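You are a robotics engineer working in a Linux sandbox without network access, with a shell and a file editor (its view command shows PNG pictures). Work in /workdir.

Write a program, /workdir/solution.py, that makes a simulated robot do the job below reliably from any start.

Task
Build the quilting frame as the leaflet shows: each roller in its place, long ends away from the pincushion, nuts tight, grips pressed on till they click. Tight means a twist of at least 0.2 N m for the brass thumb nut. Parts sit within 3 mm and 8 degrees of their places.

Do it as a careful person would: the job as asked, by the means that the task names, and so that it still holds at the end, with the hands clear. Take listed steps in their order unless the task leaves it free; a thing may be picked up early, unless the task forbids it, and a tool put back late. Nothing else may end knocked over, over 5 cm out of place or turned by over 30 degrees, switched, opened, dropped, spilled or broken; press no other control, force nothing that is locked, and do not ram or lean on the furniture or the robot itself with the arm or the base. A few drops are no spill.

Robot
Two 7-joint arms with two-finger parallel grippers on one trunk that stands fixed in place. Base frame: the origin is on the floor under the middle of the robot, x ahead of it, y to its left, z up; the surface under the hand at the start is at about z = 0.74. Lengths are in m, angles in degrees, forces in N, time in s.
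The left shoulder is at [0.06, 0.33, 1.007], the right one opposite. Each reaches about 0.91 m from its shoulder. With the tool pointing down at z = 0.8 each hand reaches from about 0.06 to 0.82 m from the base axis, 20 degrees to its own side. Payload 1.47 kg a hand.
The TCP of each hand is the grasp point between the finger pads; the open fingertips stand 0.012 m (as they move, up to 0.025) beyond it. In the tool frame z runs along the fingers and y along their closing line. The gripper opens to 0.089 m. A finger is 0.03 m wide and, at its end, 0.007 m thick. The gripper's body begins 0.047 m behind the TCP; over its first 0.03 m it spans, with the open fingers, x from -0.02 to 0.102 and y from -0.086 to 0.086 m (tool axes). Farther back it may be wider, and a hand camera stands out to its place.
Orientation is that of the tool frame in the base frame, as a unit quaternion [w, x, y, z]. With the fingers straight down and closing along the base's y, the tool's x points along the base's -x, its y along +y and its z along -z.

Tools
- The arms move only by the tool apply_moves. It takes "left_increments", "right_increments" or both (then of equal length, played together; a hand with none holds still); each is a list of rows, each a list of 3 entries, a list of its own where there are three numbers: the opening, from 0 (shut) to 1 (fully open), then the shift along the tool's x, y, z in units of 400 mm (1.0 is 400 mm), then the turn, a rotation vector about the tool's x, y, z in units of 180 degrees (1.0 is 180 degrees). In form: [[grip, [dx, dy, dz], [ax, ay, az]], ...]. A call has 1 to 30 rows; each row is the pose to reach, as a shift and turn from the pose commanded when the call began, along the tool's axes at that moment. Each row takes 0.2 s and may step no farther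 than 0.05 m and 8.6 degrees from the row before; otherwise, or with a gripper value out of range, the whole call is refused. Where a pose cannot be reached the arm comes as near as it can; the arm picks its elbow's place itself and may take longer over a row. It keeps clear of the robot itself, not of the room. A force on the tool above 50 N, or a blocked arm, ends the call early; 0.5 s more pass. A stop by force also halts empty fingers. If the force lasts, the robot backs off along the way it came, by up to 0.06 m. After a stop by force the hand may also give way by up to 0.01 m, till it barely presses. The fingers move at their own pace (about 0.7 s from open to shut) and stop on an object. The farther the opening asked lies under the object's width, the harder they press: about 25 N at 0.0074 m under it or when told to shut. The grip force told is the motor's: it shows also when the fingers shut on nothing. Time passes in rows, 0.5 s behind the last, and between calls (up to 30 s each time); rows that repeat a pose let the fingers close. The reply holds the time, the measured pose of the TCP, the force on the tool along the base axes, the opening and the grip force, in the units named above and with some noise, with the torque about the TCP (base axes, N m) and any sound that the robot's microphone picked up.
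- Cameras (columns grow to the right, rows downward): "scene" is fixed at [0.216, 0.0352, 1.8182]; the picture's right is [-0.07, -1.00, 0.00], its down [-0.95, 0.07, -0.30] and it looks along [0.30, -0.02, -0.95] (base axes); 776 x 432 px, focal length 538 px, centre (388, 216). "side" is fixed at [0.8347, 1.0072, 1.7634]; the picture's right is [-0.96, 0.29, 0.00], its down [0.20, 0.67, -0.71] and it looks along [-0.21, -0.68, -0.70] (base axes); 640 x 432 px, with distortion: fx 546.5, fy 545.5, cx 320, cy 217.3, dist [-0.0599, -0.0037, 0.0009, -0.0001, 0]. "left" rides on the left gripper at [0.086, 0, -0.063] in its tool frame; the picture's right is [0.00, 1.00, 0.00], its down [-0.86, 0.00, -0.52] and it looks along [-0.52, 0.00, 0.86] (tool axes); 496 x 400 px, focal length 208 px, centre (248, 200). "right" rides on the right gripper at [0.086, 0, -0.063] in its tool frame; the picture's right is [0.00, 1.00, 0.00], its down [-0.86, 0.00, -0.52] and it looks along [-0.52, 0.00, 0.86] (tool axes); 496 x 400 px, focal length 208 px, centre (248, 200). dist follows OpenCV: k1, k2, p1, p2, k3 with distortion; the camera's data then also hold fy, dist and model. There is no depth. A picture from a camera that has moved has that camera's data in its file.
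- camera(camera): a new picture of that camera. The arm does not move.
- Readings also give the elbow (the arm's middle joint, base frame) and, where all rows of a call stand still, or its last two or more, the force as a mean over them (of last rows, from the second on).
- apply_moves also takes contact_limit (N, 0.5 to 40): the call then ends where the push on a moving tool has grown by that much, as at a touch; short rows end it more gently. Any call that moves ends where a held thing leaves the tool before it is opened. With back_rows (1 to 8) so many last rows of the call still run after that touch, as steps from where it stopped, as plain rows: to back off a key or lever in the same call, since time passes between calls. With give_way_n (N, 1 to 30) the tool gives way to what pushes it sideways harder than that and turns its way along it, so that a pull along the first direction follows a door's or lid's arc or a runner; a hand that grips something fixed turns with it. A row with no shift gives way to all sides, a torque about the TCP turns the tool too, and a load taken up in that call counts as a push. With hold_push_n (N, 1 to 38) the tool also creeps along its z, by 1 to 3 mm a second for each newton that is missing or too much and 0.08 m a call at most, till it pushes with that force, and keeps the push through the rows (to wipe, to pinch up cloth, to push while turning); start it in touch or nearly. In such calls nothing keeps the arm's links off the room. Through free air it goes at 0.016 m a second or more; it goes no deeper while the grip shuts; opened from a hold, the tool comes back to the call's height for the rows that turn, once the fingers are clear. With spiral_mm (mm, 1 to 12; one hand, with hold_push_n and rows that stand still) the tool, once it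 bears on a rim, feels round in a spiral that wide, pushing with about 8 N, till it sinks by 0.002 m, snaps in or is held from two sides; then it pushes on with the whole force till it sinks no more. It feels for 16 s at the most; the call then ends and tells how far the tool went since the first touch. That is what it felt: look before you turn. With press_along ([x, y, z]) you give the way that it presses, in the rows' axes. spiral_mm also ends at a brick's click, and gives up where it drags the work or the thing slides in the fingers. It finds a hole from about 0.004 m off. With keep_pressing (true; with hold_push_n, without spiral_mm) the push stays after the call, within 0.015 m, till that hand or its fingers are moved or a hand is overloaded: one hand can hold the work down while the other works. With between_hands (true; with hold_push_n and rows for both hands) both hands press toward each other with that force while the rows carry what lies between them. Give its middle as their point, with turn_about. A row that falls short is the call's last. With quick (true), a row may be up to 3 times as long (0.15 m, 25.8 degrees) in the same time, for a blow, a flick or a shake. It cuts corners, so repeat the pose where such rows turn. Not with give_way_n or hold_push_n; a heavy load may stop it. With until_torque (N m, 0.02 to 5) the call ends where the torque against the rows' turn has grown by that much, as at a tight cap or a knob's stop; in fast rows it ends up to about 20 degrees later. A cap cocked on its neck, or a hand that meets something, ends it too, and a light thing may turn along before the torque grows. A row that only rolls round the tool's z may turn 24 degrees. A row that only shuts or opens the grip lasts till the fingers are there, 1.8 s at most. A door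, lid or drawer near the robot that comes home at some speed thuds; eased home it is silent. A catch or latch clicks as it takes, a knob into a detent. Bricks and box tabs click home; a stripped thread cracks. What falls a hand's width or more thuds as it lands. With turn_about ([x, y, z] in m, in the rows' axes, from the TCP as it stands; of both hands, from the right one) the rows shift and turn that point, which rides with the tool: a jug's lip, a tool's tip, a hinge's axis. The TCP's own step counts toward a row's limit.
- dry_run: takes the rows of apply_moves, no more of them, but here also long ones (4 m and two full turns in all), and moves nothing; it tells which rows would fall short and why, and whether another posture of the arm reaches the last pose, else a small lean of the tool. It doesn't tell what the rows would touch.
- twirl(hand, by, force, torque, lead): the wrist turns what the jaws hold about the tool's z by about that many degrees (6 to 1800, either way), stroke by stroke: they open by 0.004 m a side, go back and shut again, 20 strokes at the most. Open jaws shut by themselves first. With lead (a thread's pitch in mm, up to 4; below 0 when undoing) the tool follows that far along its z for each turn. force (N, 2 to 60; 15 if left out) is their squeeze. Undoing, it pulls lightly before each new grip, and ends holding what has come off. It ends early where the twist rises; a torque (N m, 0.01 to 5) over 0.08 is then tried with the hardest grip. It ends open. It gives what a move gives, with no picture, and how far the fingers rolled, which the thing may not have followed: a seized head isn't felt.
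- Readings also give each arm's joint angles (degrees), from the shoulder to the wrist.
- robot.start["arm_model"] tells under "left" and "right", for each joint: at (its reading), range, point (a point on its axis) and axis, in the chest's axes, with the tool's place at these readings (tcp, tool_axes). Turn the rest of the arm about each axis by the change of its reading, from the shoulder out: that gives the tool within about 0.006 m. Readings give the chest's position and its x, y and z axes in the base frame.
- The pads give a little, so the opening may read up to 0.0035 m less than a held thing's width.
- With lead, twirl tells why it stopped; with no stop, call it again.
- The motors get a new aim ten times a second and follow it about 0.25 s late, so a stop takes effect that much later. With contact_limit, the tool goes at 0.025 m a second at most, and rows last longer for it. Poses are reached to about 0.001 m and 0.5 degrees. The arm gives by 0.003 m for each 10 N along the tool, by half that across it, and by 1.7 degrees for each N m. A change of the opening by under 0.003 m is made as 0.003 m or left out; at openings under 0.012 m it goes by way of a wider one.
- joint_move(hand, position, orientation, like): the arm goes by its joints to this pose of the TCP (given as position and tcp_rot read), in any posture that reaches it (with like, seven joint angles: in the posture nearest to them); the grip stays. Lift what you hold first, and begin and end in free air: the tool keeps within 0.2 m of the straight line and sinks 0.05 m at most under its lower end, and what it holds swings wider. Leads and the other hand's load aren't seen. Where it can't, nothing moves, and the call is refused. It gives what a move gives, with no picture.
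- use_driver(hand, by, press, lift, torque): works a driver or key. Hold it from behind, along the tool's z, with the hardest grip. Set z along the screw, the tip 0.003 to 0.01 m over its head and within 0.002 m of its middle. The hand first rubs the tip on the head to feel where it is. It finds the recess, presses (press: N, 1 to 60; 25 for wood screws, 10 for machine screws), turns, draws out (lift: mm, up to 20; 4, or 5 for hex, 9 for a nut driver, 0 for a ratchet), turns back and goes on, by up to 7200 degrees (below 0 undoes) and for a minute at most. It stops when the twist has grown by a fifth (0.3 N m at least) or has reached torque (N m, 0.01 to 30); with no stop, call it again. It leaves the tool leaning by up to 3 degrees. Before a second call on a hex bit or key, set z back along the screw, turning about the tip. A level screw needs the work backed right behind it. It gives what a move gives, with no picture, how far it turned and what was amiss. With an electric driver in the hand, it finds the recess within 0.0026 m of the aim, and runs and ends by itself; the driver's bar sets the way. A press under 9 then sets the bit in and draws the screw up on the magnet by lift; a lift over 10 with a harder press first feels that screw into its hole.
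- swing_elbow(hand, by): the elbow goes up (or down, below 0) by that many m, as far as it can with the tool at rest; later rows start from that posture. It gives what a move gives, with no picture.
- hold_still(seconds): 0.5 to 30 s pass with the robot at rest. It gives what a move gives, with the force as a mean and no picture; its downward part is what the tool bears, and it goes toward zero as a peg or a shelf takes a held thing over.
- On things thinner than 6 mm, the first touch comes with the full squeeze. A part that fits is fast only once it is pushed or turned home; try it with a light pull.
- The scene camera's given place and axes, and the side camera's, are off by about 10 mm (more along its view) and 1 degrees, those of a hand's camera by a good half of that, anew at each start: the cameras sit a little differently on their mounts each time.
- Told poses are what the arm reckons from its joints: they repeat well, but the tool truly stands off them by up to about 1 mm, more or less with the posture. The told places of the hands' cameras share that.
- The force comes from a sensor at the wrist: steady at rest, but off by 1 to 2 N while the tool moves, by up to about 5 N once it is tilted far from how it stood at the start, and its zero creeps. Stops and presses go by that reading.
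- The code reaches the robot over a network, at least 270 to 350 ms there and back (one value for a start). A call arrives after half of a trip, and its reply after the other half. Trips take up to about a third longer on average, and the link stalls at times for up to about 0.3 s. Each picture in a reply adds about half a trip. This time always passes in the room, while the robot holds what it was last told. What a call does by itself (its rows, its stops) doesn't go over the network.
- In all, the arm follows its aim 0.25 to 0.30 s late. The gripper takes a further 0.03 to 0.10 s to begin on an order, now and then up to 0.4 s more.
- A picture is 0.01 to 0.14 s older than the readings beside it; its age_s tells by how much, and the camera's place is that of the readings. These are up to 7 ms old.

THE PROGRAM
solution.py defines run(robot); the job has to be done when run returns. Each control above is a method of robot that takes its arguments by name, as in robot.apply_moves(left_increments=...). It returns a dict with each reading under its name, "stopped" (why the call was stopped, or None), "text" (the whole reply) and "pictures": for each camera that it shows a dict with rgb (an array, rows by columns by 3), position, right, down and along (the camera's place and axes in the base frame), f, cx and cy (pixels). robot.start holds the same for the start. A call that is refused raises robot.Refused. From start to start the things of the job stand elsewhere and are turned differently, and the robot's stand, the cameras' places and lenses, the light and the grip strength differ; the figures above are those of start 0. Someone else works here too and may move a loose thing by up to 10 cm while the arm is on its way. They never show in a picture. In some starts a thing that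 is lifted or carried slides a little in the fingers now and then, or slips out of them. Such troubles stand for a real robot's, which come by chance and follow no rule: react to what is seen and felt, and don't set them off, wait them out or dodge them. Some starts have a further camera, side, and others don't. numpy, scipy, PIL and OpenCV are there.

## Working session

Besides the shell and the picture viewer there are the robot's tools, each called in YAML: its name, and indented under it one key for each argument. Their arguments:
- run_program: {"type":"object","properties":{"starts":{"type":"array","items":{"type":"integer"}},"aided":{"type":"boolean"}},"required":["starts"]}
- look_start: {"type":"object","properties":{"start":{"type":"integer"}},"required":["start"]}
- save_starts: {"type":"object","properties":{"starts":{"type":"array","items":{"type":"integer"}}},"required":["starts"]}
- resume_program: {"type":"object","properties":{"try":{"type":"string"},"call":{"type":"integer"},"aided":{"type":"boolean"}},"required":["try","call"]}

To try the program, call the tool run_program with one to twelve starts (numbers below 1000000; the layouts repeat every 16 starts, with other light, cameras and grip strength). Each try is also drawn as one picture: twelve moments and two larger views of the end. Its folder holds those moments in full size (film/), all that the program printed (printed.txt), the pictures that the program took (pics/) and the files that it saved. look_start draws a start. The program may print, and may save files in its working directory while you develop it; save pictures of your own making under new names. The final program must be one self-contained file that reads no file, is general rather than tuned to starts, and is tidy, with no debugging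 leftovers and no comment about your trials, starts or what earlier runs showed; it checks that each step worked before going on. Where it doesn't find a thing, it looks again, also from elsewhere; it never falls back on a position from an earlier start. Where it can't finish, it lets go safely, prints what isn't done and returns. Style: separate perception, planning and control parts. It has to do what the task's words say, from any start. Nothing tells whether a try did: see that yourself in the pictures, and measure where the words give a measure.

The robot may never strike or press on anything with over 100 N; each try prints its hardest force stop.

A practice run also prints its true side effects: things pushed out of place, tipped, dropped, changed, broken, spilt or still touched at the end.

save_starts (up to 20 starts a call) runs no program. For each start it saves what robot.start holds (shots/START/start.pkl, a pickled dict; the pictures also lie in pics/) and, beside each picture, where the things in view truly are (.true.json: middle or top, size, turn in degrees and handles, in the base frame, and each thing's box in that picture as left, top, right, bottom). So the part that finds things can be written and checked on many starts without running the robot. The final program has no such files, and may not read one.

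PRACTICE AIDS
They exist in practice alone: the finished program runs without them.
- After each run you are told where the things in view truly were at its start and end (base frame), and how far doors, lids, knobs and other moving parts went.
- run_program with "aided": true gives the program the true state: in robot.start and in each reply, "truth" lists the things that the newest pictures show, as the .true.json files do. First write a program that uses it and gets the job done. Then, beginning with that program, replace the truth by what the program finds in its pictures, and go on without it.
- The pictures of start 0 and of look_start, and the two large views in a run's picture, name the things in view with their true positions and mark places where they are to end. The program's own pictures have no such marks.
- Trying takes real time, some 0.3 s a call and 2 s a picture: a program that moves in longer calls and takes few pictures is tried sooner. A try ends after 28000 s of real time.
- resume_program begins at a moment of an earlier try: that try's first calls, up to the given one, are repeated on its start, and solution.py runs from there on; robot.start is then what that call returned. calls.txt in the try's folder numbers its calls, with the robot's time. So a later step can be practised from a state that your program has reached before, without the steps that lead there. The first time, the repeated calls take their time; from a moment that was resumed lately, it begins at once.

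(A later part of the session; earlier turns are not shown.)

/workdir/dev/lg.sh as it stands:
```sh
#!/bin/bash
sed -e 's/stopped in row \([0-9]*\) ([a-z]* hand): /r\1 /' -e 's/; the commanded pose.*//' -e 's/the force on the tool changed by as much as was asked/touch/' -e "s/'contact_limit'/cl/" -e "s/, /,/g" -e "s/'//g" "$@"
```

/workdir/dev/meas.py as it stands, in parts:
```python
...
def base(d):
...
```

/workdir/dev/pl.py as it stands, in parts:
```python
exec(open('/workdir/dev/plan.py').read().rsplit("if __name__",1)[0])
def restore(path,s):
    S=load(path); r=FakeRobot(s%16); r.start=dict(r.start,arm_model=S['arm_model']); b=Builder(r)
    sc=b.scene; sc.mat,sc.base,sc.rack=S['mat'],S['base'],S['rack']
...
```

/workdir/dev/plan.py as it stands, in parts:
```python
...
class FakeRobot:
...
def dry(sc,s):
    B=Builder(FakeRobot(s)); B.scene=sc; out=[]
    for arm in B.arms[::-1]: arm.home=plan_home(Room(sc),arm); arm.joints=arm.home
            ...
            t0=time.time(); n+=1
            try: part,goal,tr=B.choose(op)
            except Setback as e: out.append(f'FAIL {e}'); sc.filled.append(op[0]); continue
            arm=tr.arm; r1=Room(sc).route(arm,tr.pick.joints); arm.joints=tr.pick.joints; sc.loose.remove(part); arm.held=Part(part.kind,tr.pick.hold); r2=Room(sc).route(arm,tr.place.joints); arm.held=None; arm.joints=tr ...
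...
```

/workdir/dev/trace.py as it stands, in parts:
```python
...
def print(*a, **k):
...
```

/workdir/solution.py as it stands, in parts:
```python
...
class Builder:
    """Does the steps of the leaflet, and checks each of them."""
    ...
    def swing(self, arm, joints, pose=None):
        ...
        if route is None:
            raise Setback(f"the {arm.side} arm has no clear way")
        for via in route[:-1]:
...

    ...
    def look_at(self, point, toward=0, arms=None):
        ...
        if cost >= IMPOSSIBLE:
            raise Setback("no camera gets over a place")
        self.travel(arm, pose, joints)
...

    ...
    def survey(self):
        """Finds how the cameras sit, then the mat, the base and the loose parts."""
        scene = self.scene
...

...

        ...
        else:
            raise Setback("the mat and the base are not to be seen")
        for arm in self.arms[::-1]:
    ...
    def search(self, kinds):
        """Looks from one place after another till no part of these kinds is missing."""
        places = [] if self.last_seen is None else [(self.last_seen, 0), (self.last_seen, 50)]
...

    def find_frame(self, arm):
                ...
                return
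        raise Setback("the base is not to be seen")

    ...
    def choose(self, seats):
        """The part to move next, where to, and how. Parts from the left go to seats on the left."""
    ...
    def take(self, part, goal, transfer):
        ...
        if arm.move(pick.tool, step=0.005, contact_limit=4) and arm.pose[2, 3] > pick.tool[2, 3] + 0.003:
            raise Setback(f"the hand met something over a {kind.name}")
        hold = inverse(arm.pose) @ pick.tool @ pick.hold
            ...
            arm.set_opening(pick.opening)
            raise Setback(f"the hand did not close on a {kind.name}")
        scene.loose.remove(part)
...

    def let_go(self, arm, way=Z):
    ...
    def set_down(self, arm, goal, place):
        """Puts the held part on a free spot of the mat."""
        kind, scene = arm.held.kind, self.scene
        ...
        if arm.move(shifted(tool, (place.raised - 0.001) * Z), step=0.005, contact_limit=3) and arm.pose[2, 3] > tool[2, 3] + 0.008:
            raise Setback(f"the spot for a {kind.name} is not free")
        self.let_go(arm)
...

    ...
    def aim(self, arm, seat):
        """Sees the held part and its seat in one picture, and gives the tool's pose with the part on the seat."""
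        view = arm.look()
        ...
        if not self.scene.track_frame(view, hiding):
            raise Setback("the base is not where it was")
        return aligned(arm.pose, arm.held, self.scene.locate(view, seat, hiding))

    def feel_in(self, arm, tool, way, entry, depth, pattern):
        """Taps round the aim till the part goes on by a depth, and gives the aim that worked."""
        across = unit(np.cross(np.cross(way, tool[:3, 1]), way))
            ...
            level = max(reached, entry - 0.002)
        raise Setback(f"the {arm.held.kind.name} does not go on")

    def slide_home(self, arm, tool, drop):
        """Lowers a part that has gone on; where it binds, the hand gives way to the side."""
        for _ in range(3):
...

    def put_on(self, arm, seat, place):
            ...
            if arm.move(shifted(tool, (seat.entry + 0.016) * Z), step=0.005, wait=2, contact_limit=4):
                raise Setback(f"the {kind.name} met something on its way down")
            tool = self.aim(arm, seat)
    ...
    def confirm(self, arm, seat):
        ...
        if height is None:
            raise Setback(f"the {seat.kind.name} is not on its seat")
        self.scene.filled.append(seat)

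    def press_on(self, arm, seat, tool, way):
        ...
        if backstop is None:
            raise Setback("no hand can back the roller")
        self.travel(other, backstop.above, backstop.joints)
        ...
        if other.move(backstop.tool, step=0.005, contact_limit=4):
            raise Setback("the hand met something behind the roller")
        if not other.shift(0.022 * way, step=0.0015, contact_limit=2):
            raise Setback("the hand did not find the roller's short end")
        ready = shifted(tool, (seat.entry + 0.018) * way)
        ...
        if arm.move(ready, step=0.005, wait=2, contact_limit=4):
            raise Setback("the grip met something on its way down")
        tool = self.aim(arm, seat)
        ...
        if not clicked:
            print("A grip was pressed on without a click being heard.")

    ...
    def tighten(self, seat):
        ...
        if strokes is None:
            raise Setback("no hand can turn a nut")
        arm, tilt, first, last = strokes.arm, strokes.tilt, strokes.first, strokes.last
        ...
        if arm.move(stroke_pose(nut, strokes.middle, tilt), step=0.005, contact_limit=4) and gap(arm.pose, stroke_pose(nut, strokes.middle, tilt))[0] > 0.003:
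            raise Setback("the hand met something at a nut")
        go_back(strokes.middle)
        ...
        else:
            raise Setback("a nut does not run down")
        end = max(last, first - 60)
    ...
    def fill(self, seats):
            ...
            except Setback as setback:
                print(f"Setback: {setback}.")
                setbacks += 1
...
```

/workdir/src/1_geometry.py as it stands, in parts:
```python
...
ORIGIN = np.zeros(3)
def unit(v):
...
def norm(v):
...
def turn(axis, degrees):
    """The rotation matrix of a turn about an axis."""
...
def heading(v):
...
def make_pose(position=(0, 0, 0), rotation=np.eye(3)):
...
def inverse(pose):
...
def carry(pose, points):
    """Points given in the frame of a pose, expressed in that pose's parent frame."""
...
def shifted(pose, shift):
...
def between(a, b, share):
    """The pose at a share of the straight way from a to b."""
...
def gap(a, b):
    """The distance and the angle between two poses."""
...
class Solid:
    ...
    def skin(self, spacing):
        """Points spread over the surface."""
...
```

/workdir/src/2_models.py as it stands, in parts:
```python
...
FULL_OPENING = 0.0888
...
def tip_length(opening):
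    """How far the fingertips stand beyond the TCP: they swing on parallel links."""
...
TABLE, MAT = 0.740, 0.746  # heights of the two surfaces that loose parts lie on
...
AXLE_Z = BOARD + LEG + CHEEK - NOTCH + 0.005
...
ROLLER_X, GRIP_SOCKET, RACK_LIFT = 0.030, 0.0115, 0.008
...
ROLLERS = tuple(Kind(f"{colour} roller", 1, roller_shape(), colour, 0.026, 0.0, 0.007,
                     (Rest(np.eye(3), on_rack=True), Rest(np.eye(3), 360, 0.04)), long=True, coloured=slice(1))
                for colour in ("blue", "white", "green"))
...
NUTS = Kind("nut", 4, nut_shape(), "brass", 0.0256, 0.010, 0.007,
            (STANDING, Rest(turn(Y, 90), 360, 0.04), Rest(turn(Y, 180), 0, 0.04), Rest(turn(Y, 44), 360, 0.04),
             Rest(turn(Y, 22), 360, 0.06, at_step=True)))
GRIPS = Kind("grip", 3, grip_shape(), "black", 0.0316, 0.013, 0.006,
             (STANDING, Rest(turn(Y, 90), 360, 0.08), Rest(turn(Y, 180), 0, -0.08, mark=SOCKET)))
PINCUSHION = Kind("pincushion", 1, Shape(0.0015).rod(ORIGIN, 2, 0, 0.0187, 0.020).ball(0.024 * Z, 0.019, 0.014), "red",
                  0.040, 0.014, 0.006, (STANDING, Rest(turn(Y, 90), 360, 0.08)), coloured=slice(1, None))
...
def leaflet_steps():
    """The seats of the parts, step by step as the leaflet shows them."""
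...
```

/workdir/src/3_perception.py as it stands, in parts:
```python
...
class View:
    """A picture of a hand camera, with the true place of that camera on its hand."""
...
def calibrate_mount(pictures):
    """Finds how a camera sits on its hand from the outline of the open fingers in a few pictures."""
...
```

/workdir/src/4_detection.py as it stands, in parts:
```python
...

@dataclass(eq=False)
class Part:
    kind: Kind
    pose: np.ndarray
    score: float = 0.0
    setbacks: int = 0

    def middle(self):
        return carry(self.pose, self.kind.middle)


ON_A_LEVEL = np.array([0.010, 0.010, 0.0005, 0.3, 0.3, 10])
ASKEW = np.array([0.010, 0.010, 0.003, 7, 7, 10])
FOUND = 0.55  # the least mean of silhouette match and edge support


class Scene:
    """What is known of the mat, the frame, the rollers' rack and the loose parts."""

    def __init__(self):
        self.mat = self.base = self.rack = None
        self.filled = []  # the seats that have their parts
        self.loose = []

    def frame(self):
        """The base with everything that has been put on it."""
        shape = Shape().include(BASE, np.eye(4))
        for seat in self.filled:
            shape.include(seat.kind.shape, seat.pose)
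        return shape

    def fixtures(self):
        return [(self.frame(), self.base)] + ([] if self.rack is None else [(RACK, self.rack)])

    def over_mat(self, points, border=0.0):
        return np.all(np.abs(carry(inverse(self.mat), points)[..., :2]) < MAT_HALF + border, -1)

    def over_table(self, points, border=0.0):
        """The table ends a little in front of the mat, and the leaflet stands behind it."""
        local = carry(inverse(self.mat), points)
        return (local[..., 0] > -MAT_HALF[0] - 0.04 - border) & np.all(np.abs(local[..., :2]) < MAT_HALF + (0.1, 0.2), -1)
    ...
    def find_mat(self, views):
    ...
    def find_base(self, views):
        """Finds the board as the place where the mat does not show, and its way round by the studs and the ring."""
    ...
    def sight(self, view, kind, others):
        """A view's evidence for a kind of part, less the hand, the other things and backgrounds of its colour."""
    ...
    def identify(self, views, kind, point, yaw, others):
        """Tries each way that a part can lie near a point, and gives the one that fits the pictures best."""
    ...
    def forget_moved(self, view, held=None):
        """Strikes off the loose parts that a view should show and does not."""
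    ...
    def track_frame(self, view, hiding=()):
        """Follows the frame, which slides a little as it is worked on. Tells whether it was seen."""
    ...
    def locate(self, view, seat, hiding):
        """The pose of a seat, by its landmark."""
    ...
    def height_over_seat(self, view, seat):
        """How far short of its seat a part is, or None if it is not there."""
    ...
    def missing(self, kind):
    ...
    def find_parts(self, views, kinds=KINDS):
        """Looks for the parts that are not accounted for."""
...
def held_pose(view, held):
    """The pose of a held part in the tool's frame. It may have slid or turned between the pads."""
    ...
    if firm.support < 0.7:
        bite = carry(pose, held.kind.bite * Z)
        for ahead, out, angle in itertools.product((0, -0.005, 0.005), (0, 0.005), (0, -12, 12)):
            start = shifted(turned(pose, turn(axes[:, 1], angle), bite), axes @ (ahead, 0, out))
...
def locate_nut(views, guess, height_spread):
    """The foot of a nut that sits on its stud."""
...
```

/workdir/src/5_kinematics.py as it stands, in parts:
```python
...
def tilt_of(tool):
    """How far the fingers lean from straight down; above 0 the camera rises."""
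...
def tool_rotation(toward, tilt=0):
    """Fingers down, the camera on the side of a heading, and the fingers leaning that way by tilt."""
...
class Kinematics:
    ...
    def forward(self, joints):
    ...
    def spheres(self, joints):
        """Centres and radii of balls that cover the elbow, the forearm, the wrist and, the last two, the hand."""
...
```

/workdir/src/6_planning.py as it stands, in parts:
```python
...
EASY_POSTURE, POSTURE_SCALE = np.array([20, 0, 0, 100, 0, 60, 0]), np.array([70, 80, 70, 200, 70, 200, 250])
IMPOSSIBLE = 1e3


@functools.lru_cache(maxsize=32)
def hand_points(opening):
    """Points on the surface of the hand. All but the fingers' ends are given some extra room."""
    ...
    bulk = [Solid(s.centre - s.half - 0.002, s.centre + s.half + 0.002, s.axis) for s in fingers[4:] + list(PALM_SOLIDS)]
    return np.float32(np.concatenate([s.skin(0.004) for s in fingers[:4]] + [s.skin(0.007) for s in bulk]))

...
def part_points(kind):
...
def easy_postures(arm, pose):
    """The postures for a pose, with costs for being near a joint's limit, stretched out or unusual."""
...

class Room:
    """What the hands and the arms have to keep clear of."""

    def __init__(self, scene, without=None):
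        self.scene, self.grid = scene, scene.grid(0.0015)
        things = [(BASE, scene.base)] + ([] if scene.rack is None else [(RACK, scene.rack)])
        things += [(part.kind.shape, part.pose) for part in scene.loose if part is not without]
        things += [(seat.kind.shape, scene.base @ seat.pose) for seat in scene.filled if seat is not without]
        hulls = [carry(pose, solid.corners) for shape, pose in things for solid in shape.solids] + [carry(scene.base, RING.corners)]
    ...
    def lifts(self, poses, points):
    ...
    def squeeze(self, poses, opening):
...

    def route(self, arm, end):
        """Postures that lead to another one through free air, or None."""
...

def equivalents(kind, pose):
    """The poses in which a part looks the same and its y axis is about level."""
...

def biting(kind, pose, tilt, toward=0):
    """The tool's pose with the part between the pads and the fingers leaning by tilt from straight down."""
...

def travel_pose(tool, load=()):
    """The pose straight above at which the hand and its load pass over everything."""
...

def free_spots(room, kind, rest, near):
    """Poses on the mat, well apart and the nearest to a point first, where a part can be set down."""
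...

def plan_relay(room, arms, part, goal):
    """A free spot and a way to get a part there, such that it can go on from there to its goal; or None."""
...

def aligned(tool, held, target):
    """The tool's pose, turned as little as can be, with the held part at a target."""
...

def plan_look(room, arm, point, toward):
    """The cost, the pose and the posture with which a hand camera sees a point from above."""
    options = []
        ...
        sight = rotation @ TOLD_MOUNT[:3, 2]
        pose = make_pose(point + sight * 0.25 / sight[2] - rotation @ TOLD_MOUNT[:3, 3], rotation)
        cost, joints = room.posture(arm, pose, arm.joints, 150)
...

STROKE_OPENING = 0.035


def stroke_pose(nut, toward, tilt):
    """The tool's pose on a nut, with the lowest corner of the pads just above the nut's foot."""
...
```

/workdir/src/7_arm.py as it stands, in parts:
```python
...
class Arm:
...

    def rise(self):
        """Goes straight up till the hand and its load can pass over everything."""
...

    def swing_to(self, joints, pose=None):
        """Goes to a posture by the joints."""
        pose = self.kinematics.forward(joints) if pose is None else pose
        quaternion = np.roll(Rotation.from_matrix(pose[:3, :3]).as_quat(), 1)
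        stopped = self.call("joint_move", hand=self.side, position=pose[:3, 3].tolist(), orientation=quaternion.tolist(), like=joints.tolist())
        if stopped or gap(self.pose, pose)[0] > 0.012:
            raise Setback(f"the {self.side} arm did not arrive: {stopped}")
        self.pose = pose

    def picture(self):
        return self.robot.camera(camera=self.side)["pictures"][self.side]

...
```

View /workdir/pics/t.png

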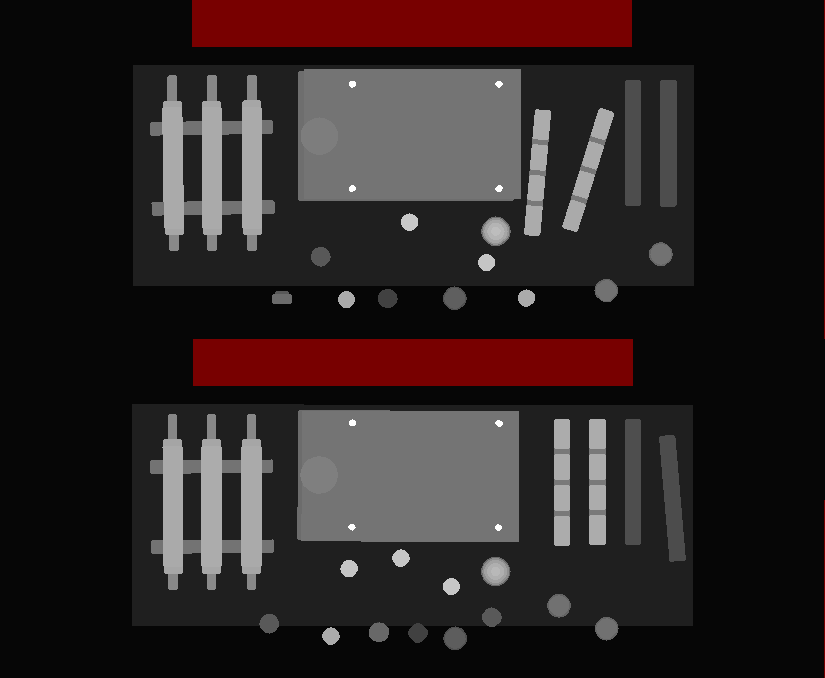

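```bash
cd /workdir; grep -l twirl runs/0*/log.txt; for f in $(grep -l twirl runs/0*/log.txt); do echo == $f; dev/lg.sh $f | grep -A2 -B1 twirl | cut -c1-520 | head -24; done
```

```text
runs/010_start2/log.txt
runs/012_start2/log.txt
runs/013_start2/log.txt
== runs/010_start2/log.txt
  #131 camera left
  #132 t=550.5 twirl l  {by: 90,lead: 1.0,torque: 0.25} p=[479.9,168.9,894.7] o=38.8 g=0.0 F=[-0.6,0.0,0.1] T=[-0.01,-0.08,-0.01]  
t: 550.5
left_position: [0.4799,0.1689,0.8947]
--
  #133 camera left
  #134 t=578.8 twirl l  {by: 360,lead: 1.0,torque: 0.25} p=[479.1,169.7,893.6] o=38.8 g=0.1 F=[0.0,0.1,-0.4] T=[-0.02,0.01,-0.01]  
t: 578.8
left_position: [0.4791,0.1697,0.8936]
== runs/012_start2/log.txt
  #109 t=959.2 apply l 2  p=[476.4,169.4,877.0] o=36.0 g=0.1 F=[-0.5,0.0,-0.2] T=[0.0,-0.07,0.0]  
  #110 t=972.3 twirl l  {by: 90,lead: 1.0,torque: 0.25,force: 60} p=[475.8,171.2,877.2] o=38.4 g=0.1 F=[-0.6,-0.1,0.0] T=[0.02,-0.08,0.0] STOP the twist at the wrist rose to the torque asked for 
[t: 972.3,fingers rolled: 1.0,strokes: 2,stopped: the twist at the wrist rose to the torque asked for]
  #111 camera left
truth [([0.555,0.092,0.807],-90.0,0),([0.477,0.172,0.859],83.0,0)]
  #112 t=981.9 twirl l  {by: 90,lead: 1.0,torque: 0.5,force: 60} p=[476.4,171.6,877.2] o=38.8 g=0.0 F=[-0.5,0.3,0.1] T=[-0.05,-0.07,-0.01]  
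[t: 981.9,fingers rolled: 90.0,strokes: 2]
  #113 camera left
== runs/013_start2/log.txt
  #5 t=991.5 apply l 3  p=[478.1,171.5,877.6] o=35.5 g=0.1 F=[-0.8,0.5,-0.1] T=[-0.07,-0.12,-0.01]  
  #6 t=999.4 twirl l  {by: -90,force: 60,torque: 2} p=[476.6,171.7,877.8] o=38.1 g=0.0 F=[-0.6,-0.1,0.1] T=[0.02,-0.09,-0.01]  
[fingers rolled: -90.0,strokes: 2]
  #7 camera left
truth [([0.555,0.092,0.807],-90.0,0),([0.477,0.172,0.859],67.0,0)]
  #8 t=1011.3 twirl l  {by: 180,torque: 0.1,lead: 1.0} p=[476.7,171.5,877.8] o=38.1 g=0.0 F=[-0.6,-0.1,-0.2] T=[0.02,-0.09,-0.01] STOP the twist at the wrist rose to the torque asked for 
[fingers rolled: 0.0,strokes: 2]
  #9 camera left
truth [([0.555,0.092,0.807],-90.0,0),([0.477,0.172,0.859],67.0,0)]
  #10 t=1023.5 twirl l  {by: 180,torque: 0.15,lead: 1.0} p=[476.8,171.2,877.9] o=38.1 g=0.1 F=[-0.2,-0.3,0.1] T=[0.05,-0.02,0.0] STOP the twist at the wrist rose to the torque asked for 
[fingers rolled: 0.0,strokes: 2]
  #11 camera left
truth [([0.555,0.092,0.807],-90.0,0),([0.477,0.172,0.859],67.0,0)]
  #12 t=1035.8 twirl l  {by: 180,torque: 0.2,lead: 1.0} p=[476.9,171.1,877.6] o=38.1 g=0.0 F=[-0.4,-0.3,0.1] T=[0.05,-0.06,-0.01] STOP the twist at the wrist rose to the torque asked for 
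[fingers rolled: 1.0,strokes: 2]
  #13 camera left
truth [([0.555,0.092,0.807],-90.0,0),([0.477,0.172,0.859],67.0,0)]
  #14 t=1046.0 twirl l  {by: 180,torque: 0.25,lead: 1.0} p=[477.7,170.7,877.0] o=38.1 g=0.0 F=[-0.8,0.3,0.2] T=[-0.04,-0.12,-0.01]  
[fingers rolled: 180.0,strokes: 2]
  #15 camera left
truth [([0.555,0.092,0.807],-90.0,0),([0.477,0.172,0.859],67.0,0)]
  #16 t=1079.3 twirl l  {by: 180,torque: 0.3,lead: 1.0} p=[477.0,171.6,877.3] o=38.4 g=0.1 F=[-0.6,-0.2,-0.1] T=[0.03,-0.09,-0.01] STOP the twist at the wrist rose to the torque asked for 
[fingers rolled: 104.0,strokes: 5]
  #17 camera left
```

```bash
cd /workdir; python - <<'E'
def sub(p,pairs):
    s=open(p).read()
    for a,b in pairs:
        assert s.count(a)==1,(p,a,s.count(a))
        s=s.replace(a,b)
    open(p,'w').write(s)

sub('src/4_detection.py',[
("    setbacks: int = 0\n","    misses: list = field(default_factory=list)  # the tool's poses in tries to take it that failed\n"),
("        bite = carry(pose, held.kind.bite * Z)\n","        bite = carry(view.tool, (tip_length(held.kind.width) - held.kind.depth) * Z)\n"),
])

sub('src/6_planning.py',[
("IMPOSSIBLE = 1e3\n","IMPOSSIBLE = 1e3\nSTROKE_OPENING = 0.035\nFINGER_TAPER = 0.5  # how fast a finger's bulk grows from its tip\n"),
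('''    return np.float32(np.concatenate([s.skin(0.004) for s in fingers[:4]] + [s.skin(0.007) for s in bulk]))''',
'''    backs = [(x, side * (opening / 2 + 0.007 + FINGER_TAPER * up), tip_length(opening) - up)
             for x in np.linspace(-0.016, 0.016, 9) for side in (1, -1) for up in np.arange(0.002, 0.045, 0.003)]
    return np.float32(np.concatenate([s.skin(0.004) for s in fingers[:4]] + [s.skin(0.007) for s in bulk] + [backs]))'''),
("    def __init__(self, scene, without=None):","    def __init__(self, scene, *without):"),
("if part is not without]","if part not in without]"),
("if seat is not without]","if seat not in without]"),
("class Room:\n",'''def first_posture(arm, pose):
    """A posture for a pose while the room is unknown: on its way there the arm swings out no farther than it stands."""
    joints, cost = easy_postures(arm, pose)
    centres, radii = arm.kinematics.spheres(np.linspace(arm.joints, joints, 9))
    extent = (arm.kinematics.outward * centres[..., 1] + radii).max(-1)
    return joints[np.argmin(cost + 2000 * (extent.max(0) - extent[0]) + 100 * np.maximum(0, extent[-1] - extent[0] + 0.03))]


class Room:
'''),
("STROKE_OPENING = 0.035\n\n\ndef stroke_pose","def stroke_pose"),
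])
s=open('src/6_planning.py').read()
a=s.index("    def route(self, arm, end):"); b=s.index("def equivalents")
s=s[:a]+'''    def vias(self, arm, end):
        """Postures above and nearer to the robot than the straight way to another one."""
        first, last, vias = arm.kinematics.forward(arm.joints), arm.kinematics.forward(end), []
        for rise, back, share in itertools.product((0.06, 0.13), (0.03, 0.11), (0.5, 0.2, 0.8, 0, 1)):
            joints = arm.joints + share * (end - arm.joints)
            pose = arm.kinematics.forward(joints)
            pose[:3, 3] = between(first, last, share)[:3, 3] + rise * Z - back * X
            cost, via = self.posture(arm, pose, joints, 30)
            vias += [via] * bool(cost < IMPOSSIBLE)
        return vias + [arm.home]

    def route(self, arm, end):
        """The fewest postures that lead to another one through free air, or None."""
        if self.clear_way(arm, arm.joints, end):
            return [end]
        ways, unreached = [[arm.joints]], dict(enumerate(self.vias(arm, end)))
        for way in ways:
            for k in [k for k, via in unreached.items() if self.clear_way(arm, way[-1], via)]:
                ways.append(way + [unreached.pop(k)])
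                if self.clear_way(arm, ways[-1][-1], end):
                    return ways[-1][1:] + [end]
        return None


'''+s[b:]
a=s.index("def biting("); b=s.index("def travel_pose")
s=s[:a]+'''def biting(kind, pose, tilt, toward, along):
    """The tool's pose with the part between the pads, so far along it, and the fingers leaning by tilt from straight down."""
    square = pose @ make_pose((along, 0, kind.bite), tool_rotation(toward))
    tool = square @ make_pose(ORIGIN, turn(Y, tilt - tilt_of(square)))
    return tool @ make_pose((0.008 * np.clip(tilt / 25, -1, 1), 0, kind.depth - tip_length(kind.width)))


'''+s[b:]
a=s.index("@dataclass\nclass Transfer"); b=s.index("def free_spots")
s=s[:a]+'''@dataclass
class Goal:
    """Where a part is to be put: a seat on the frame, or a free spot on the mat."""
    pose: np.ndarray
    drop: float = 0.003
    seat: Seat = None


def seat_goal(scene, seat):
    return Goal(scene.base @ seat.pose, seat.drop, seat)


@dataclass
class Transfer:
    """How an arm takes a part and puts it at a goal. The cost includes a move that has to follow."""
    arm: object
    part: Part
    goal: Goal
    pick: Visit
    place: Visit
    cost: float


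def reachable(room, arm, kind, visits, bound=IMPOSSIBLE, keep=None):
    """The cheapest of some visits once the arm's postures count too. With keep, straying from that pose costs."""
    def price(visit):
        return visit.cost + (0 if keep is None else np.dot(gap(keep, visit.tool), (150, 1 / 6)))

    best = None
    for visit in sorted(visits, key=price):
        cost = price(visit)
        if cost + 0.3 >= bound:
            break
        low_cost, low = room.posture(arm, visit.tool, None if keep is None else arm.joints, 40)
        if cost + low_cost < bound:
            above = travel_pose(visit.tool, carry(visit.hold, part_points(kind)))
            high_cost, joints = room.posture(arm, above, low, 40)
            if cost + max(low_cost, high_cost) < bound:
                bound = cost + max(low_cost, high_cost)
                best = replace(visit, cost=bound, above=above, joints=joints)
    return best


def possible_picks(room, part):
    """Ways to take a part, grouped by how they hold it."""
    kind, groups = part.kind, {}
    tilts = (-15, 0, 10, 20, 30, 40) if kind.long else (-24, -19, -14, 0, 10, 20, 30, 40, 55, 70)
    alongs = (0, 0.02, -0.02, 0.04, -0.04, 0.07, -0.07) if kind.long else (0,)
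    options = list(itertools.product(equivalents(kind, part.pose), tilts, (0, 180) if kind in ROLLERS else (0,), alongs))
    tools = [biting(kind, *option) for option in options]
    for spare, spare_cost in ((0.016, 0), (0.008, 2)) if options else ():
        for (frame, tilt, _, along), tool, raised, narrow in zip(options, tools, *room.squeeze(tools, kind.width + spare)):
            tool = shifted(tool, raised * Z)
            hold = inverse(tool) @ frame
            bite = carry(hold, (along, 0, kind.bite))
            if abs(bite[0]) < 0.0115 and bite[2] < tip_length(kind.width) - 0.0008:
                missed = sum(distance < 0.012 and angle < 20 for distance, angle in (gap(tool, miss) for miss in part.misses))
                cost = narrow + spare_cost + 400 * raised + (tilt / 28) ** 2 + 70 * abs(along) + 6 * missed
                key = along, *np.round(hold[:3, 0 if kind in ROLLERS else 2] * 8), *np.round(hold[:3, 0] * kind.long)
                groups.setdefault(key, []).append(Visit(tool, cost, kind.width + spare, hold))
    return sorted(groups.values(), key=lambda group: min(visit.cost for visit in group))


def possible_places(room, kind, hold, goal):
    """Ways to put a held part at a goal. A long part goes on the frame only when held near its middle."""
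    off_middle = abs(carry(inverse(hold), tip_length(kind.width) * Z)[0])
    tools = [pose @ inverse(hold) for pose in equivalents(kind, goal.pose)]
    tools = [tool for tool in tools if -26 < tilt_of(tool) < 82]
    if not tools or (goal.seat and off_middle > 0.055):
        return []
    opening = kind.width + (0 if goal.seat and kind is GRIPS else 0.006)
    return [Visit(tool, narrow + 100 * raised + (tilt_of(tool) / 40) ** 2, opening, hold, raised)
            for tool, raised, narrow in zip(tools, *room.squeeze(tools, opening)) if raised <= goal.drop]


def plan_place(room, arm, held, goal, bound=40):
    return reachable(room, arm, held.kind, possible_places(room, held.kind, held.pose, goal), bound)


def plan_transfer(room, arms, part, goal, keep=None, picks=None):
    """The best way for one of the arms to take a part and put it at a goal, or None."""
    best, bound = None, 60
    for group in possible_picks(room, part) if picks is None else picks:
        if min(visit.cost for visit in group) + 1 > bound or not possible_places(room, part.kind, group[0].hold, goal):
            continue
        for arm in arms:
            pick = reachable(room, arm, part.kind, group, bound - 0.5, keep)
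            place = pick and plan_place(room, arm, Part(part.kind, pick.hold), goal, bound - pick.cost)
            if place:
                bound = pick.cost + place.cost
                best = Transfer(arm, part, goal, pick, place, bound)
    return best


'''+s[b:]
a=s.index("def plan_relay("); b=s.index("def aligned")
s=s[:a]+'''def spots_for(room, kind, y, count):
    """Free spots near the mat's front edge, for the usual way of lying first."""
    near = carry(room.scene.mat, (-0.1, 0, 0)) * (1, 0, 1) + y * Y
    for rest in [rest for rest in kind.rests if not rest.on_rack][:1 if kind.long else 2]:
        yield from (Goal(pose) for pose in itertools.islice(free_spots(room, kind, rest, near), count))


def plan_relay(room, arms, part, goal):
    """A way to get a part to a free spot from which it can go on to its goal, or None."""
    picks, found = possible_picks(room, part), []
    for spot in spots_for(room, part.kind, goal.pose[1, 3] / 3, 10) if picks else ():
        transfer = plan_transfer(room, arms, part, spot, picks=picks)
        onward = transfer and plan_transfer(room, arms, Part(part.kind, spot.pose), goal)
        if onward:
            found.append(replace(transfer, cost=transfer.cost + onward.cost + 3))
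        if len(found) == 3:
            break
    return min(found, key=lambda transfer: transfer.cost, default=None)


def plan_clearing(scene, arms, part):
    """A way to move a neighbour away that keeps the hands from a part, or None."""
    def distance(other):
        return norm(other.middle() - part.middle())

    for other in sorted((other for other in scene.loose if other is not part and distance(other) < 0.13), key=distance):
        room = Room(scene, other)
        if possible_picks(Room(scene, part, other), part):
            spots = (spot for spot in spots_for(room, other.kind, scene.mat[1, 3], 14) if gap(spot.pose, part.pose)[0] > 0.14)
            for transfer in filter(None, (plan_transfer(room, arms, other, spot) for spot in spots)):
                return transfer
    return None


def plan_next(scene, arms, seats):
    """The next transfer toward filling some seats, or None. Parts from the left go to seats on the left, and go first."""
    options = []
    for kind in dict.fromkeys(seat.kind for seat in seats):
        parts = sorted((part for part in scene.loose if part.kind is kind), key=lambda part: -part.middle()[1])
        goals = sorted((seat_goal(scene, seat) for seat in seats if seat.kind is kind), key=lambda goal: -goal.pose[1, 3])
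        options += [(len(part.misses) + (i != j) / 2, part, goal) for i, part in enumerate(parts) for j, goal in enumerate(goals)]
    options = [option[1:] for option in sorted(options, key=lambda option: option[0])]
    best = None
    for planner, count, good_enough in ((plan_transfer, 8, 9), (plan_relay, 3, 18)):
        for part, goal in options[:count]:
            if best is None or best.cost > good_enough:
                transfer = planner(Room(scene, part), arms, part, goal)
                best = transfer if transfer and (best is None or transfer.cost < best.cost) else best
    return best or next(filter(None, (plan_clearing(scene, arms, part) for part in dict(options))), None)


'''+s[b:]
s=s.replace('''def plan_look(room, arm, point, toward):
    """The cost, the pose and the posture with which a hand camera sees a point from above."""''','''def plan_look(room, arm, point, toward, height):
    """The cost, the pose and the posture with which a hand camera sees a point from a height above it."""''').replace("sight * 0.25 / sight[2]","sight * height / sight[2]")
open('src/6_planning.py','w').write(s)

sub('src/7_arm.py',[
('''    def swing_to(self, joints, pose=None):
        """Goes to a posture by the joints."""
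        pose = self.kinematics.forward(joints) if pose is None else pose
        quaternion = np.roll(Rotation.from_matrix(pose[:3, :3]).as_quat(), 1)
        stopped = self.call("joint_move", hand=self.side, position=pose[:3, 3].tolist(), orientation=quaternion.tolist(), like=joints.tolist())
        if stopped or gap(self.pose, pose)[0] > 0.012:
            raise Setback(f"the {self.side} arm did not arrive: {stopped}")
        self.pose = pose
''','''    def joint_move(self, joints, pose):
        quaternion = np.roll(Rotation.from_matrix(pose[:3, :3]).as_quat(), 1)
        return self.call("joint_move", hand=self.side, position=pose[:3, 3].tolist(), orientation=quaternion.tolist(), like=joints.tolist())

    def swing_to(self, joints, pose=None):
        """Goes to a posture by the joints, and back again if something is in the way."""
        before = self.joints, self.pose
        pose = self.kinematics.forward(joints) if pose is None else pose
        stopped = self.joint_move(joints, pose)
        if stopped:
            self.joint_move(*before)
        if stopped or gap(self.pose, pose)[0] > 0.012:
            raise Setback(f"the {self.side} arm did not arrive: {stopped}")
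        self.pose = pose
'''),
('''    def rise(self):''','''    def loosen(self):
        """Opens the fingers a little if they squeeze something that is not theirs to carry."""
        if not self.held and self.opening > self.asked_opening + 0.003:
            self.set_opening(self.opening + 0.008)

    def rise(self):'''),
])
E
cat > src/8_job.py <<'E'


class Crew:
    """Both arms, and how they get about without touching anything."""

    def __init__(self, robot, scene):
        self.scene = scene
        self.arms = left, right = Arm(robot, "left"), Arm(robot, "right")
        left.other, right.other = right, left

    def swing(self, arm, joints, pose=None):
        arm.rise()
        if not arm.held and arm.asked_opening < FULL_OPENING:
            arm.set_opening(FULL_OPENING)
        route = Room(self.scene).route(arm, joints)
        if route is None:
            raise Setback(f"the {arm.side} arm has no clear way")
        for via in route[:-1]:
            arm.swing_to(via)
        arm.swing_to(joints, pose)

    def go_home(self, arm):
        if np.abs(arm.joints - arm.home).max() > 8:
            self.swing(arm, arm.home)

    def travel(self, arm, pose, joints):
        if not arm.other.engaged:
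            self.go_home(arm.other)
        self.swing(arm, joints, pose)

    def look_at(self, point, toward=0, height=0.25, arms=None):
        """Brings the arm that gets there best over a point, and gives that arm."""
        room = Room(self.scene)
        plans = {arm: plan_look(room, arm, point, toward, height) for arm in arms or self.arms}
        arm = min(plans, key=lambda arm: plans[arm][0])
        if plans[arm][0] >= IMPOSSIBLE:
            raise Setback("no camera gets over a place")
        self.travel(arm, *plans[arm][1:])
        return arm

    def come_clear(self):
        """Frees the hands from whatever they were at, and lifts them."""
        for arm in self.arms:
            arm.engaged = False
            arm.loosen()
            arm.rise()


class Scout:
    """Takes the hand cameras to where things can be seen."""

    def __init__(self, robot, crew):
        self.crew, self.scene = crew, crew.scene
        self.pictures = {arm: [robot.start["pictures"][arm.side]] for arm in crew.arms}
        self.last_seen = None  # where a part was before it went missing

    def calibrated_views(self):
        for arm, pictures in self.pictures.items():
            arm.mount = calibrate_mount(pictures)
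        return [View(picture, arm.mount, FULL_OPENING, arm.side) for arm, pictures in self.pictures.items() for picture in pictures[1:]]

    def survey(self):
        """Finds how the cameras sit, then the mat, the base and the loose parts."""
        scene, (left, right) = self.scene, self.crew.arms
        for ahead, height, tilt in ((0.42, 1.05, 31), (0.46, 1.14, 31), (0.40, 1.12, 20), (0.50, 1.08, 38)):
            for arm, y in ((right, -0.20), (left, 0.28)):
                pose = make_pose((ahead, y, height), tool_rotation(0, tilt))
                with contextlib.suppress(Setback):
                    arm.swing_to(first_posture(arm, pose), pose)
                self.pictures[arm].append(arm.picture())
            views = self.calibrated_views()
            if scene.find_mat(views) and scene.find_base(views):
                break
        else:
            raise Setback("the mat and the base are not to be seen")
        for arm in (right, left):
            arm.home = plan_home(Room(scene), arm)
        for arm, y in ((left, 0.33), (left, 0.12), (right, -0.10), (right, -0.31)):
            with contextlib.suppress(Setback):
                self.pictures[arm].append(self.crew.look_at(carry(scene.mat, (-0.15, y, 0)), arms=[arm]).picture())
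        views = self.calibrated_views()
        scene.find_mat(views)
        scene.find_base(views)
        scene.find_parts(views)

    def search(self, kinds):
        """Looks from one place after another till no part of these kinds is missing."""
        scene, views = self.scene, []
        start = scene.mat[:3, 3] if self.last_seen is None else self.last_seen
        spots = [carry(scene.mat, (x, y, 0)) for x in (-0.15, 0.04) for y in (0.36, 0.12, -0.12, -0.36)]
        spots.sort(key=lambda spot: norm(spot - start))
        for point, toward in [(start, 0), (start, 50)] + [(spot, toward) for toward in (30, -40) for spot in spots]:
            if all(scene.missing(kind) <= 0 for kind in kinds):
                return
            with contextlib.suppress(Setback):
                views = [self.crew.look_at(point * (1, 1, 0) + MAT * Z, toward).look()] + views[:2]
                scene.track_frame(views[0])
                scene.forget_moved(views[0])
                scene.find_parts(views)

    def find_frame(self):
        """Makes sure of where the frame stands, from high up."""
        scene, views = self.scene, []
        for y, toward in ((0, 0), (0.1, 30), (-0.1, -30)):
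            views.append(self.crew.look_at(scene.base[:3, 3] + (-0.06, y, 0), toward, 0.36).look())
            if scene.track_frame(views[-1]) or scene.find_base(views):
                return
        raise Setback("the base is not to be seen")

    def inspect(self, seat):
        """How far short of its seat a part is, as seen from up to three sides; None if it is not there."""
        for toward in (0, 70, -70):
            with contextlib.suppress(Setback):
                point = carry(self.scene.base, seat.pose[:3, 3])
                view = self.crew.look_at(point - turn(Z, toward) @ X * 0.05, toward, 0.17).look()
                self.scene.track_frame(view)
                height = self.scene.height_over_seat(view, seat)
                if height is not None:
                    return height
        return None


class Porter:
    """Takes parts from the table and sets them down on it."""

    def __init__(self, crew, scout):
        self.crew, self.scout, self.scene = crew, scout, crew.scene

    def sight_part(self, transfer):
        """Looks at a part from far and from near, and gives the transfer as it has to be for what was seen."""
        scene, arm, part, pick = self.scene, transfer.arm, transfer.part, transfer.pick
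        self.scout.last_seen = part.middle()
        self.crew.travel(arm, pick.above, pick.joints)
        far = arm.look()
        scene.forget_moved(far)
        scene.find_parts([far])
        if part not in scene.loose:
            raise Setback(f"a {part.kind.name} is not where it was")
        clearance = Room(scene).lifts([pick.tool], hand_points(FULL_OPENING))[0, -1] + 0.012
        arm.move(shifted(pick.tool, np.clip(clearance, 0.045, pick.above[2, 3] - pick.tool[2, 3]) * Z), wait=2)
        near = arm.look()
        others = [other for other in scene.loose if other is not part]
        seen = scene.identify([near, far], part.kind, part.middle(), heading(part.pose[:3, 0]), others)
        if seen is None or seen.score < FOUND:
            scene.loose.remove(part)
            raise Setback(f"a {part.kind.name} is not where it was")
        part.pose = seen.pose
        transfer = plan_transfer(Room(scene, part), [arm], part, transfer.goal, keep=pick.tool)
        if transfer is None or np.any(np.greater(gap(transfer.pick.tool, pick.tool), (0.025, 25))):
            raise Setback(f"a {part.kind.name} lies otherwise than it seemed")
        return transfer

    def take(self, transfer):
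        """Takes a part and lifts it. Gives the visit with which it is to be put at its goal."""
        arm, part, kind = transfer.arm, transfer.part, transfer.part.kind
        try:
            transfer = self.sight_part(transfer)
            pick = transfer.pick
            arm.move(make_pose((*pick.tool[:2, 3], arm.pose[2, 3]), pick.tool[:3, :3]), opening=pick.opening, wait=2)
            if arm.move(pick.tool, step=0.005, contact_limit=4) and arm.pose[2, 3] > pick.tool[2, 3] + 0.003:
                raise Setback(f"the hand met something over a {kind.name}")
            hold = inverse(arm.pose) @ pick.tool @ pick.hold
            hold[1, 3] = 0
            arm.set_opening(0)
            if abs(arm.opening - kind.width + 0.001) > 0.004:
                arm.set_opening(max(pick.opening, arm.opening + 0.006))
                raise Setback(f"the hand did not close on a {kind.name}")
        except Setback:
            part.misses.append(transfer.pick.tool)
            raise
        self.scene.loose.remove(part)
        arm.held = Part(kind, hold)
        arm.rise()
        return transfer.place

    def set_down(self, arm, goal, place):
        """Puts the held part on a free spot of the mat."""
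        kind = arm.held.kind
        self.scout.last_seen = goal.pose[:3, 3]
        self.crew.travel(arm, place.above, place.joints)
        view = arm.look()
        arm.held.pose = held_pose(view, arm.held)
        self.scene.forget_moved(view, arm.held)
        tool = aligned(arm.pose, arm.held, goal.pose)
        arm.move(shifted(tool, 0.05 * Z))
        if arm.move(shifted(tool, (place.raised - 0.001) * Z), step=0.005, contact_limit=3) and arm.pose[2, 3] > tool[2, 3] + 0.008:
            raise Setback(f"the spot for a {kind.name} is not free")
        self.scene.loose.append(Part(kind, goal.pose))
        arm.let_go()

    def put_away(self, arm):
        """Sets the held part down on any free spot."""
        room = Room(self.scene)
        for goal in spots_for(room, arm.held.kind, arm.pose[1, 3], 12):
            place = plan_place(room, arm, arm.held, goal)
            if place:
                return self.set_down(arm, goal, place)
        raise Setback(f"there is no free spot for a {arm.held.kind.name}")


def search_pattern(pitch, stretch, count):
    """Offsets on a square grid, the likeliest first. The aim is less sure, by a stretch, along the line of sight."""
    offsets = pitch * np.array(list(itertools.product(range(-5, 6), repeat=2)))
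    return offsets[np.argsort(((offsets / (stretch, 1)) ** 2).sum(1), kind="stable")[:count]]


class Fitter:
    """Puts held parts on the frame."""

    def __init__(self, crew, scout):
        self.crew, self.scout, self.scene = crew, scout, crew.scene

    def aim(self, arm, seat):
        """Sees the held part and its seat in one picture, and gives the tool's pose with the part on the seat."""
        view = arm.look()
        arm.held.pose = held_pose(view, arm.held)
        hiding = [(seat.kind.shape, view.tool @ arm.held.pose)]
        if not self.scene.track_frame(view, hiding):
            raise Setback("the base is not where it was")
        return aligned(arm.pose, arm.held, self.scene.locate(view, seat, hiding))

    @staticmethod
    def feel_in(arm, tool, way, entry, depth, pattern):
        """Taps round the aim till the part goes on by a depth, and gives the aim that worked."""
        across = unit(np.cross(np.cross(way, tool[:3, 1]), way))
        along, level = np.cross(way, across), entry
        for a, b in pattern:
            aim = shifted(tool, a * along + b * across)
            back = shifted(arm.pose, (level + 0.0025 - (arm.pose[:3, 3] - tool[:3, 3]) @ way) * way)
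            inward = [shifted(aim, d * way) for d in np.arange(level + 0.0025, entry - depth - 0.0014, -0.0015)]
            if not arm.play([back, inward[0]] + inward, contact_limit=2.5):
                return aim
            reached = (arm.pose[:3, 3] - tool[:3, 3]) @ way
            if reached < entry - depth + 0.002:
                return aim
            level = max(reached, entry - 0.002)
        arm.shift(0.015 * way, step=0.005)
        raise Setback(f"the {arm.held.kind.name} does not go on")

    @staticmethod
    def slide_home(arm, tool):
        """Lowers a part that has gone on; where it binds, the hand gives way to the side."""
        for limit in (4, 5, 7, 10):
            free = arm.force
            if not arm.move(tool, step=0.005, contact_limit=limit) or arm.pose[2, 3] - tool[2, 3] < 0.003:
                return
            tool = shifted(tool, np.clip(0.0005 * (arm.force - free), -0.0015, 0.0015) * (1, 1, 0))
        raise Setback(f"the {arm.held.kind.name} binds")

    def lower_on(self, arm, seat, tool):
        """Puts a part on from above and lets it go."""
        kind = seat.kind
        arm.move(make_pose((*tool[:2, 3], arm.pose[2, 3]), tool[:3, :3]), step=0.01)
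        if kind in ROLLERS + (PINCUSHION,):
            if arm.move(shifted(tool, (seat.entry + 0.016) * Z), step=0.005, wait=2, contact_limit=4):
                raise Setback(f"the {kind.name} met something on its way down")
            tool = self.aim(arm, seat)
        arm.move(shifted(tool, (seat.entry + 0.005) * Z), step=0.005, contact_limit=3)
        if kind in ROLLERS:
            tool = self.feel_in(arm, tool, Z, seat.entry, seat.entry - 0.001, search_pattern(0.0015, 2, 21))
        elif kind is PINCUSHION:
            tool = self.feel_in(arm, tool, Z, seat.entry, seat.entry, search_pattern(0.0025, 1.5, 21))
        else:
            tool = self.feel_in(arm, tool, Z, seat.entry, 0.007, search_pattern(0.0012, 1.8, 33))
        raised = Room(self.scene).squeeze([tool], kind.width + 0.006)[0][0]
        self.slide_home(arm, shifted(tool, (seat.drop if kind is NUTS else min(raised, seat.drop)) * Z))
        arm.let_go()

    @contextlib.contextmanager
    def backed(self, arm, seat, way):
        """Has the other hand stand behind the short end of the roller that a grip goes on."""
        other, arm.engaged = arm.other, True
        backstop = plan_backstop(Room(self.scene), other, self.scene.base @ make_pose((ROLLER_X, seat.pose[1, 3], AXLE_Z)))
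        if backstop is None:
            raise Setback("no hand can back the roller")
        self.crew.travel(other, backstop.above, backstop.joints)
        other.set_opening(0)
        other.move(shifted(backstop.tool, 0.03 * Z))
        try:
            if other.move(backstop.tool, step=0.005, contact_limit=4):
                raise Setback("the hand met something behind the roller")
            if not other.shift(0.022 * way, step=0.0015, contact_limit=2):
                raise Setback("the hand did not find the roller's short end")
            yield
        finally:
            arm.engaged = False
            other.shift(-0.012 * way, step=0.005)
            other.rise()

    def press_on(self, arm, seat, tool, way):
        """Presses a grip on its axle till it clicks, and lets it go."""
        with self.backed(arm, seat, way):
            ready = shifted(tool, (seat.entry + 0.018) * way)
            arm.move(make_pose((*ready[:2, 3], arm.pose[2, 3]), ready[:3, :3]))
            if arm.move(ready, step=0.005, wait=2, contact_limit=4):
                raise Setback("the grip met something on its way down")
            tool = self.aim(arm, seat)
            arm.move(shifted(tool, (seat.entry + 0.005) * way), step=0.005, contact_limit=3)
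            self.feel_in(arm, tool, way, seat.entry, 0.007, search_pattern(0.0014, 1.5, 37))
            try:
                for force in (22, 28, 33):
                    arm.play([arm.pose] * 15, hold_push_n=force, press_along=(arm.pose[:3, :3].T @ -way).tolist())
                    if "snap" in arm.heard or "click" in arm.heard:
                        break
                else:
                    print("A grip was pressed on without a click being heard.")
                arm.shift(0.00045 * force * way, step=0.002)
            finally:
                arm.let_go(way)

    def put_on(self, arm, seat, place):
        """Takes the held part to its seat, aims, and puts it on."""
        self.scout.last_seen = carry(self.scene.base, seat.pose[:3, 3])
        self.crew.travel(arm, place.above, place.joints)
        way = self.scene.base[:3, :3] @ seat.pose[:3, 2]
        arm.move(first_look(place.tool, arm.held, way), step=0.005, wait=3, contact_limit=4)
        tool = self.aim(arm, seat)
        if np.any(np.greater(gap(tool, place.tool), (0.02, 8))):
            raise Setback(f"the {seat.kind.name} or its seat has shifted")
        if seat.kind is GRIPS:
            self.press_on(arm, seat, tool, way)
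        else:
            self.lower_on(arm, seat, tool)

    def fit(self, arm, seat, place):
        """Puts the held part on its seat, with a fresh look and plan after a setback, and checks that it is there."""
        for _ in range(3):
            try:
                self.put_on(arm, seat, place)
                break
            except Setback as setback:
                print(f"Setback: {setback}.")
                self.crew.come_clear()
                self.scout.find_frame()
                place = arm.held and plan_place(Room(self.scene), arm, arm.held, seat_goal(self.scene, seat))
                if not place:
                    break
        if arm.held:
            raise Setback(f"the {seat.kind.name} cannot be put on as it is held")
        view = arm.look()
        self.scene.track_frame(view, [(seat.kind.shape, self.scene.base @ seat.pose)])
        if self.scene.height_over_seat(view, seat) is None and self.scout.inspect(seat) is None:
            raise Setback(f"the {seat.kind.name} is not on its seat")
        self.scene.filled.append(seat)


class NutRunner:
    """Runs a nut down its stud, stroke by stroke, till the pads slip on it."""
    PITCH, STALLED, TIGHT = 0.001, 0.13, 0.2

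    def __init__(self, crew, seat):
        self.crew, self.scene, self.seat = crew, crew.scene, seat
        self.nut = self.seat_point() + 0.005 * Z
        self.strokes = plan_strokes(Room(self.scene, seat), crew.arms, self.seat_point())
        if self.strokes is None:
            raise Setback("no hand can turn a nut")
        self.arm = self.strokes.arm

    def seat_point(self):
        return carry(self.scene.base, self.seat.pose[:3, 3])

    def pose(self, toward):
        return stroke_pose(self.nut, toward, self.strokes.tilt)

    def swivel(self, start, end, opening, pause, lead=0.0):
        """Waits so many rows for the fingers, and then turns about the stud."""
        step = 20 if self.strokes.tilt == 0 or abs(end - start) <= 60 else 8
        headings = np.linspace(start, end, 1 + int(np.ceil(abs(end - start) / step)))
        rows = [shifted(self.pose(toward), lead * (toward - start) / 360 * Z) for toward in headings]
        self.arm.play(rows[:1] * pause + rows[1:], opening, quick=step > 8)

    def torque(self):
        """The torque on the hand about the stud."""
        return (self.arm.torque + np.cross(self.arm.pose[:3, 3] - self.nut, self.arm.force))[2]

    def unloaded_torque(self):
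        self.arm.play([self.arm.pose] * 4, STROKE_OPENING)
        return self.torque()

    def approach(self):
        arm, middle = self.arm, self.strokes.middle
        above = travel_pose(self.pose(middle))
        cost, joints = Room(self.scene).posture(arm, above, self.strokes.joints, 30)
        self.crew.travel(arm, above, joints if cost < IMPOSSIBLE else self.strokes.joints)
        arm.move(shifted(self.pose(middle), 0.022 * Z), opening=STROKE_OPENING, wait=2)
        view = arm.look()
        if not self.scene.track_frame(view):
            raise Setback("the base is not where it was")
        self.nut = locate_nut([view], self.seat_point() + 0.005 * Z, 0.001)
        arm.move(shifted(self.pose(middle), 0.020 * Z))
        if arm.move(self.pose(middle), step=0.005, contact_limit=4) and gap(arm.pose, self.pose(middle))[0] > 0.003:
            raise Setback("the hand met something at a nut")
        self.swivel(middle, self.strokes.first, STROKE_OPENING, 1)

    def run_down(self):
        """Turns till the twist rises with the nut down on the bar. Every few strokes it looks where the nut is."""
        first, last, lowest = self.strokes.first, self.strokes.last, self.seat_point()[2]
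        idle = 0.0
        for count in range(int(10 * 360 / (first - last))):
            self.swivel(first, last, 0, 3, self.PITCH)
            loaded = self.torque()
            self.nut[2] = max(self.nut[2] - self.PITCH * (first - last) / 360, lowest - 0.001)
            if count % 4 and loaded - idle < self.STALLED:
                self.swivel(last, first, STROKE_OPENING, 2)
                continue
            idle, views = self.unloaded_torque(), [self.arm.look()]
            self.swivel(last, first, STROKE_OPENING, 0)
            self.arm.play([self.arm.pose] * 2)
            self.nut = locate_nut(views + [self.arm.look()], self.nut, 0.002)
            if loaded - idle > self.STALLED and self.nut[2] < lowest + 0.0025:
                return
        raise Setback("a nut does not run down")

    def tighten(self):
        """Gives short brisk strokes, and tells the greatest twist that the nut has borne."""
        first, twists = self.strokes.first, []
        end = max(self.strokes.last, first - 60)
        while len(twists) < 2 or (max(twists) < 1.1 * self.TIGHT and len(twists) < 6):
            self.swivel(first, end, 0, 4)
            twists.append(self.torque() - self.unloaded_torque())
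            self.swivel(end, first, STROKE_OPENING, 0)
        return max(twists)

    def run(self):
        self.approach()
        self.run_down()
        twist = self.tighten()
        self.arm.shift(0.03 * Z, step=0.01, wait=2)
        self.scene.track_frame(self.arm.look())
        return twist


class Job:
    """Does the steps of the leaflet in their order."""

    def __init__(self, robot):
        self.scene, self.steps = Scene(), leaflet_steps()
        self.crew = Crew(robot, self.scene)
        self.scout = Scout(robot, self.crew)
        self.porter, self.fitter = Porter(self.crew, self.scout), Fitter(self.crew, self.scout)
        self.twists = {}  # for each nut's seat the twist that it was done up with

    def open_seats(self, seats):
        return [seat for seat in seats if seat not in self.scene.filled]

    def persist(self, action, done, patience):
        """Repeats an action till something is done. After a setback the hands are freed and emptied first."""
        troubled = False
        while not done():
            try:
                if troubled:
                    self.empty_hands()
                troubled = False
                action()
            except Setback as setback:
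                print(f"Setback: {setback}.")
                troubled, patience = True, patience - 1
                if patience < 0:
                    raise

    def empty_hands(self):
        self.crew.come_clear()
        for arm in self.crew.arms:
            if arm.held:
                self.porter.put_away(arm)

    def move_a_part(self, seats):
        """Takes one part to one of these seats, or to a spot from which it can get there."""
        seats = self.open_seats(seats)
        self.scout.search({seat.kind for seat in seats})
        transfer = plan_next(self.scene, self.crew.arms, seats)
        if transfer is None:
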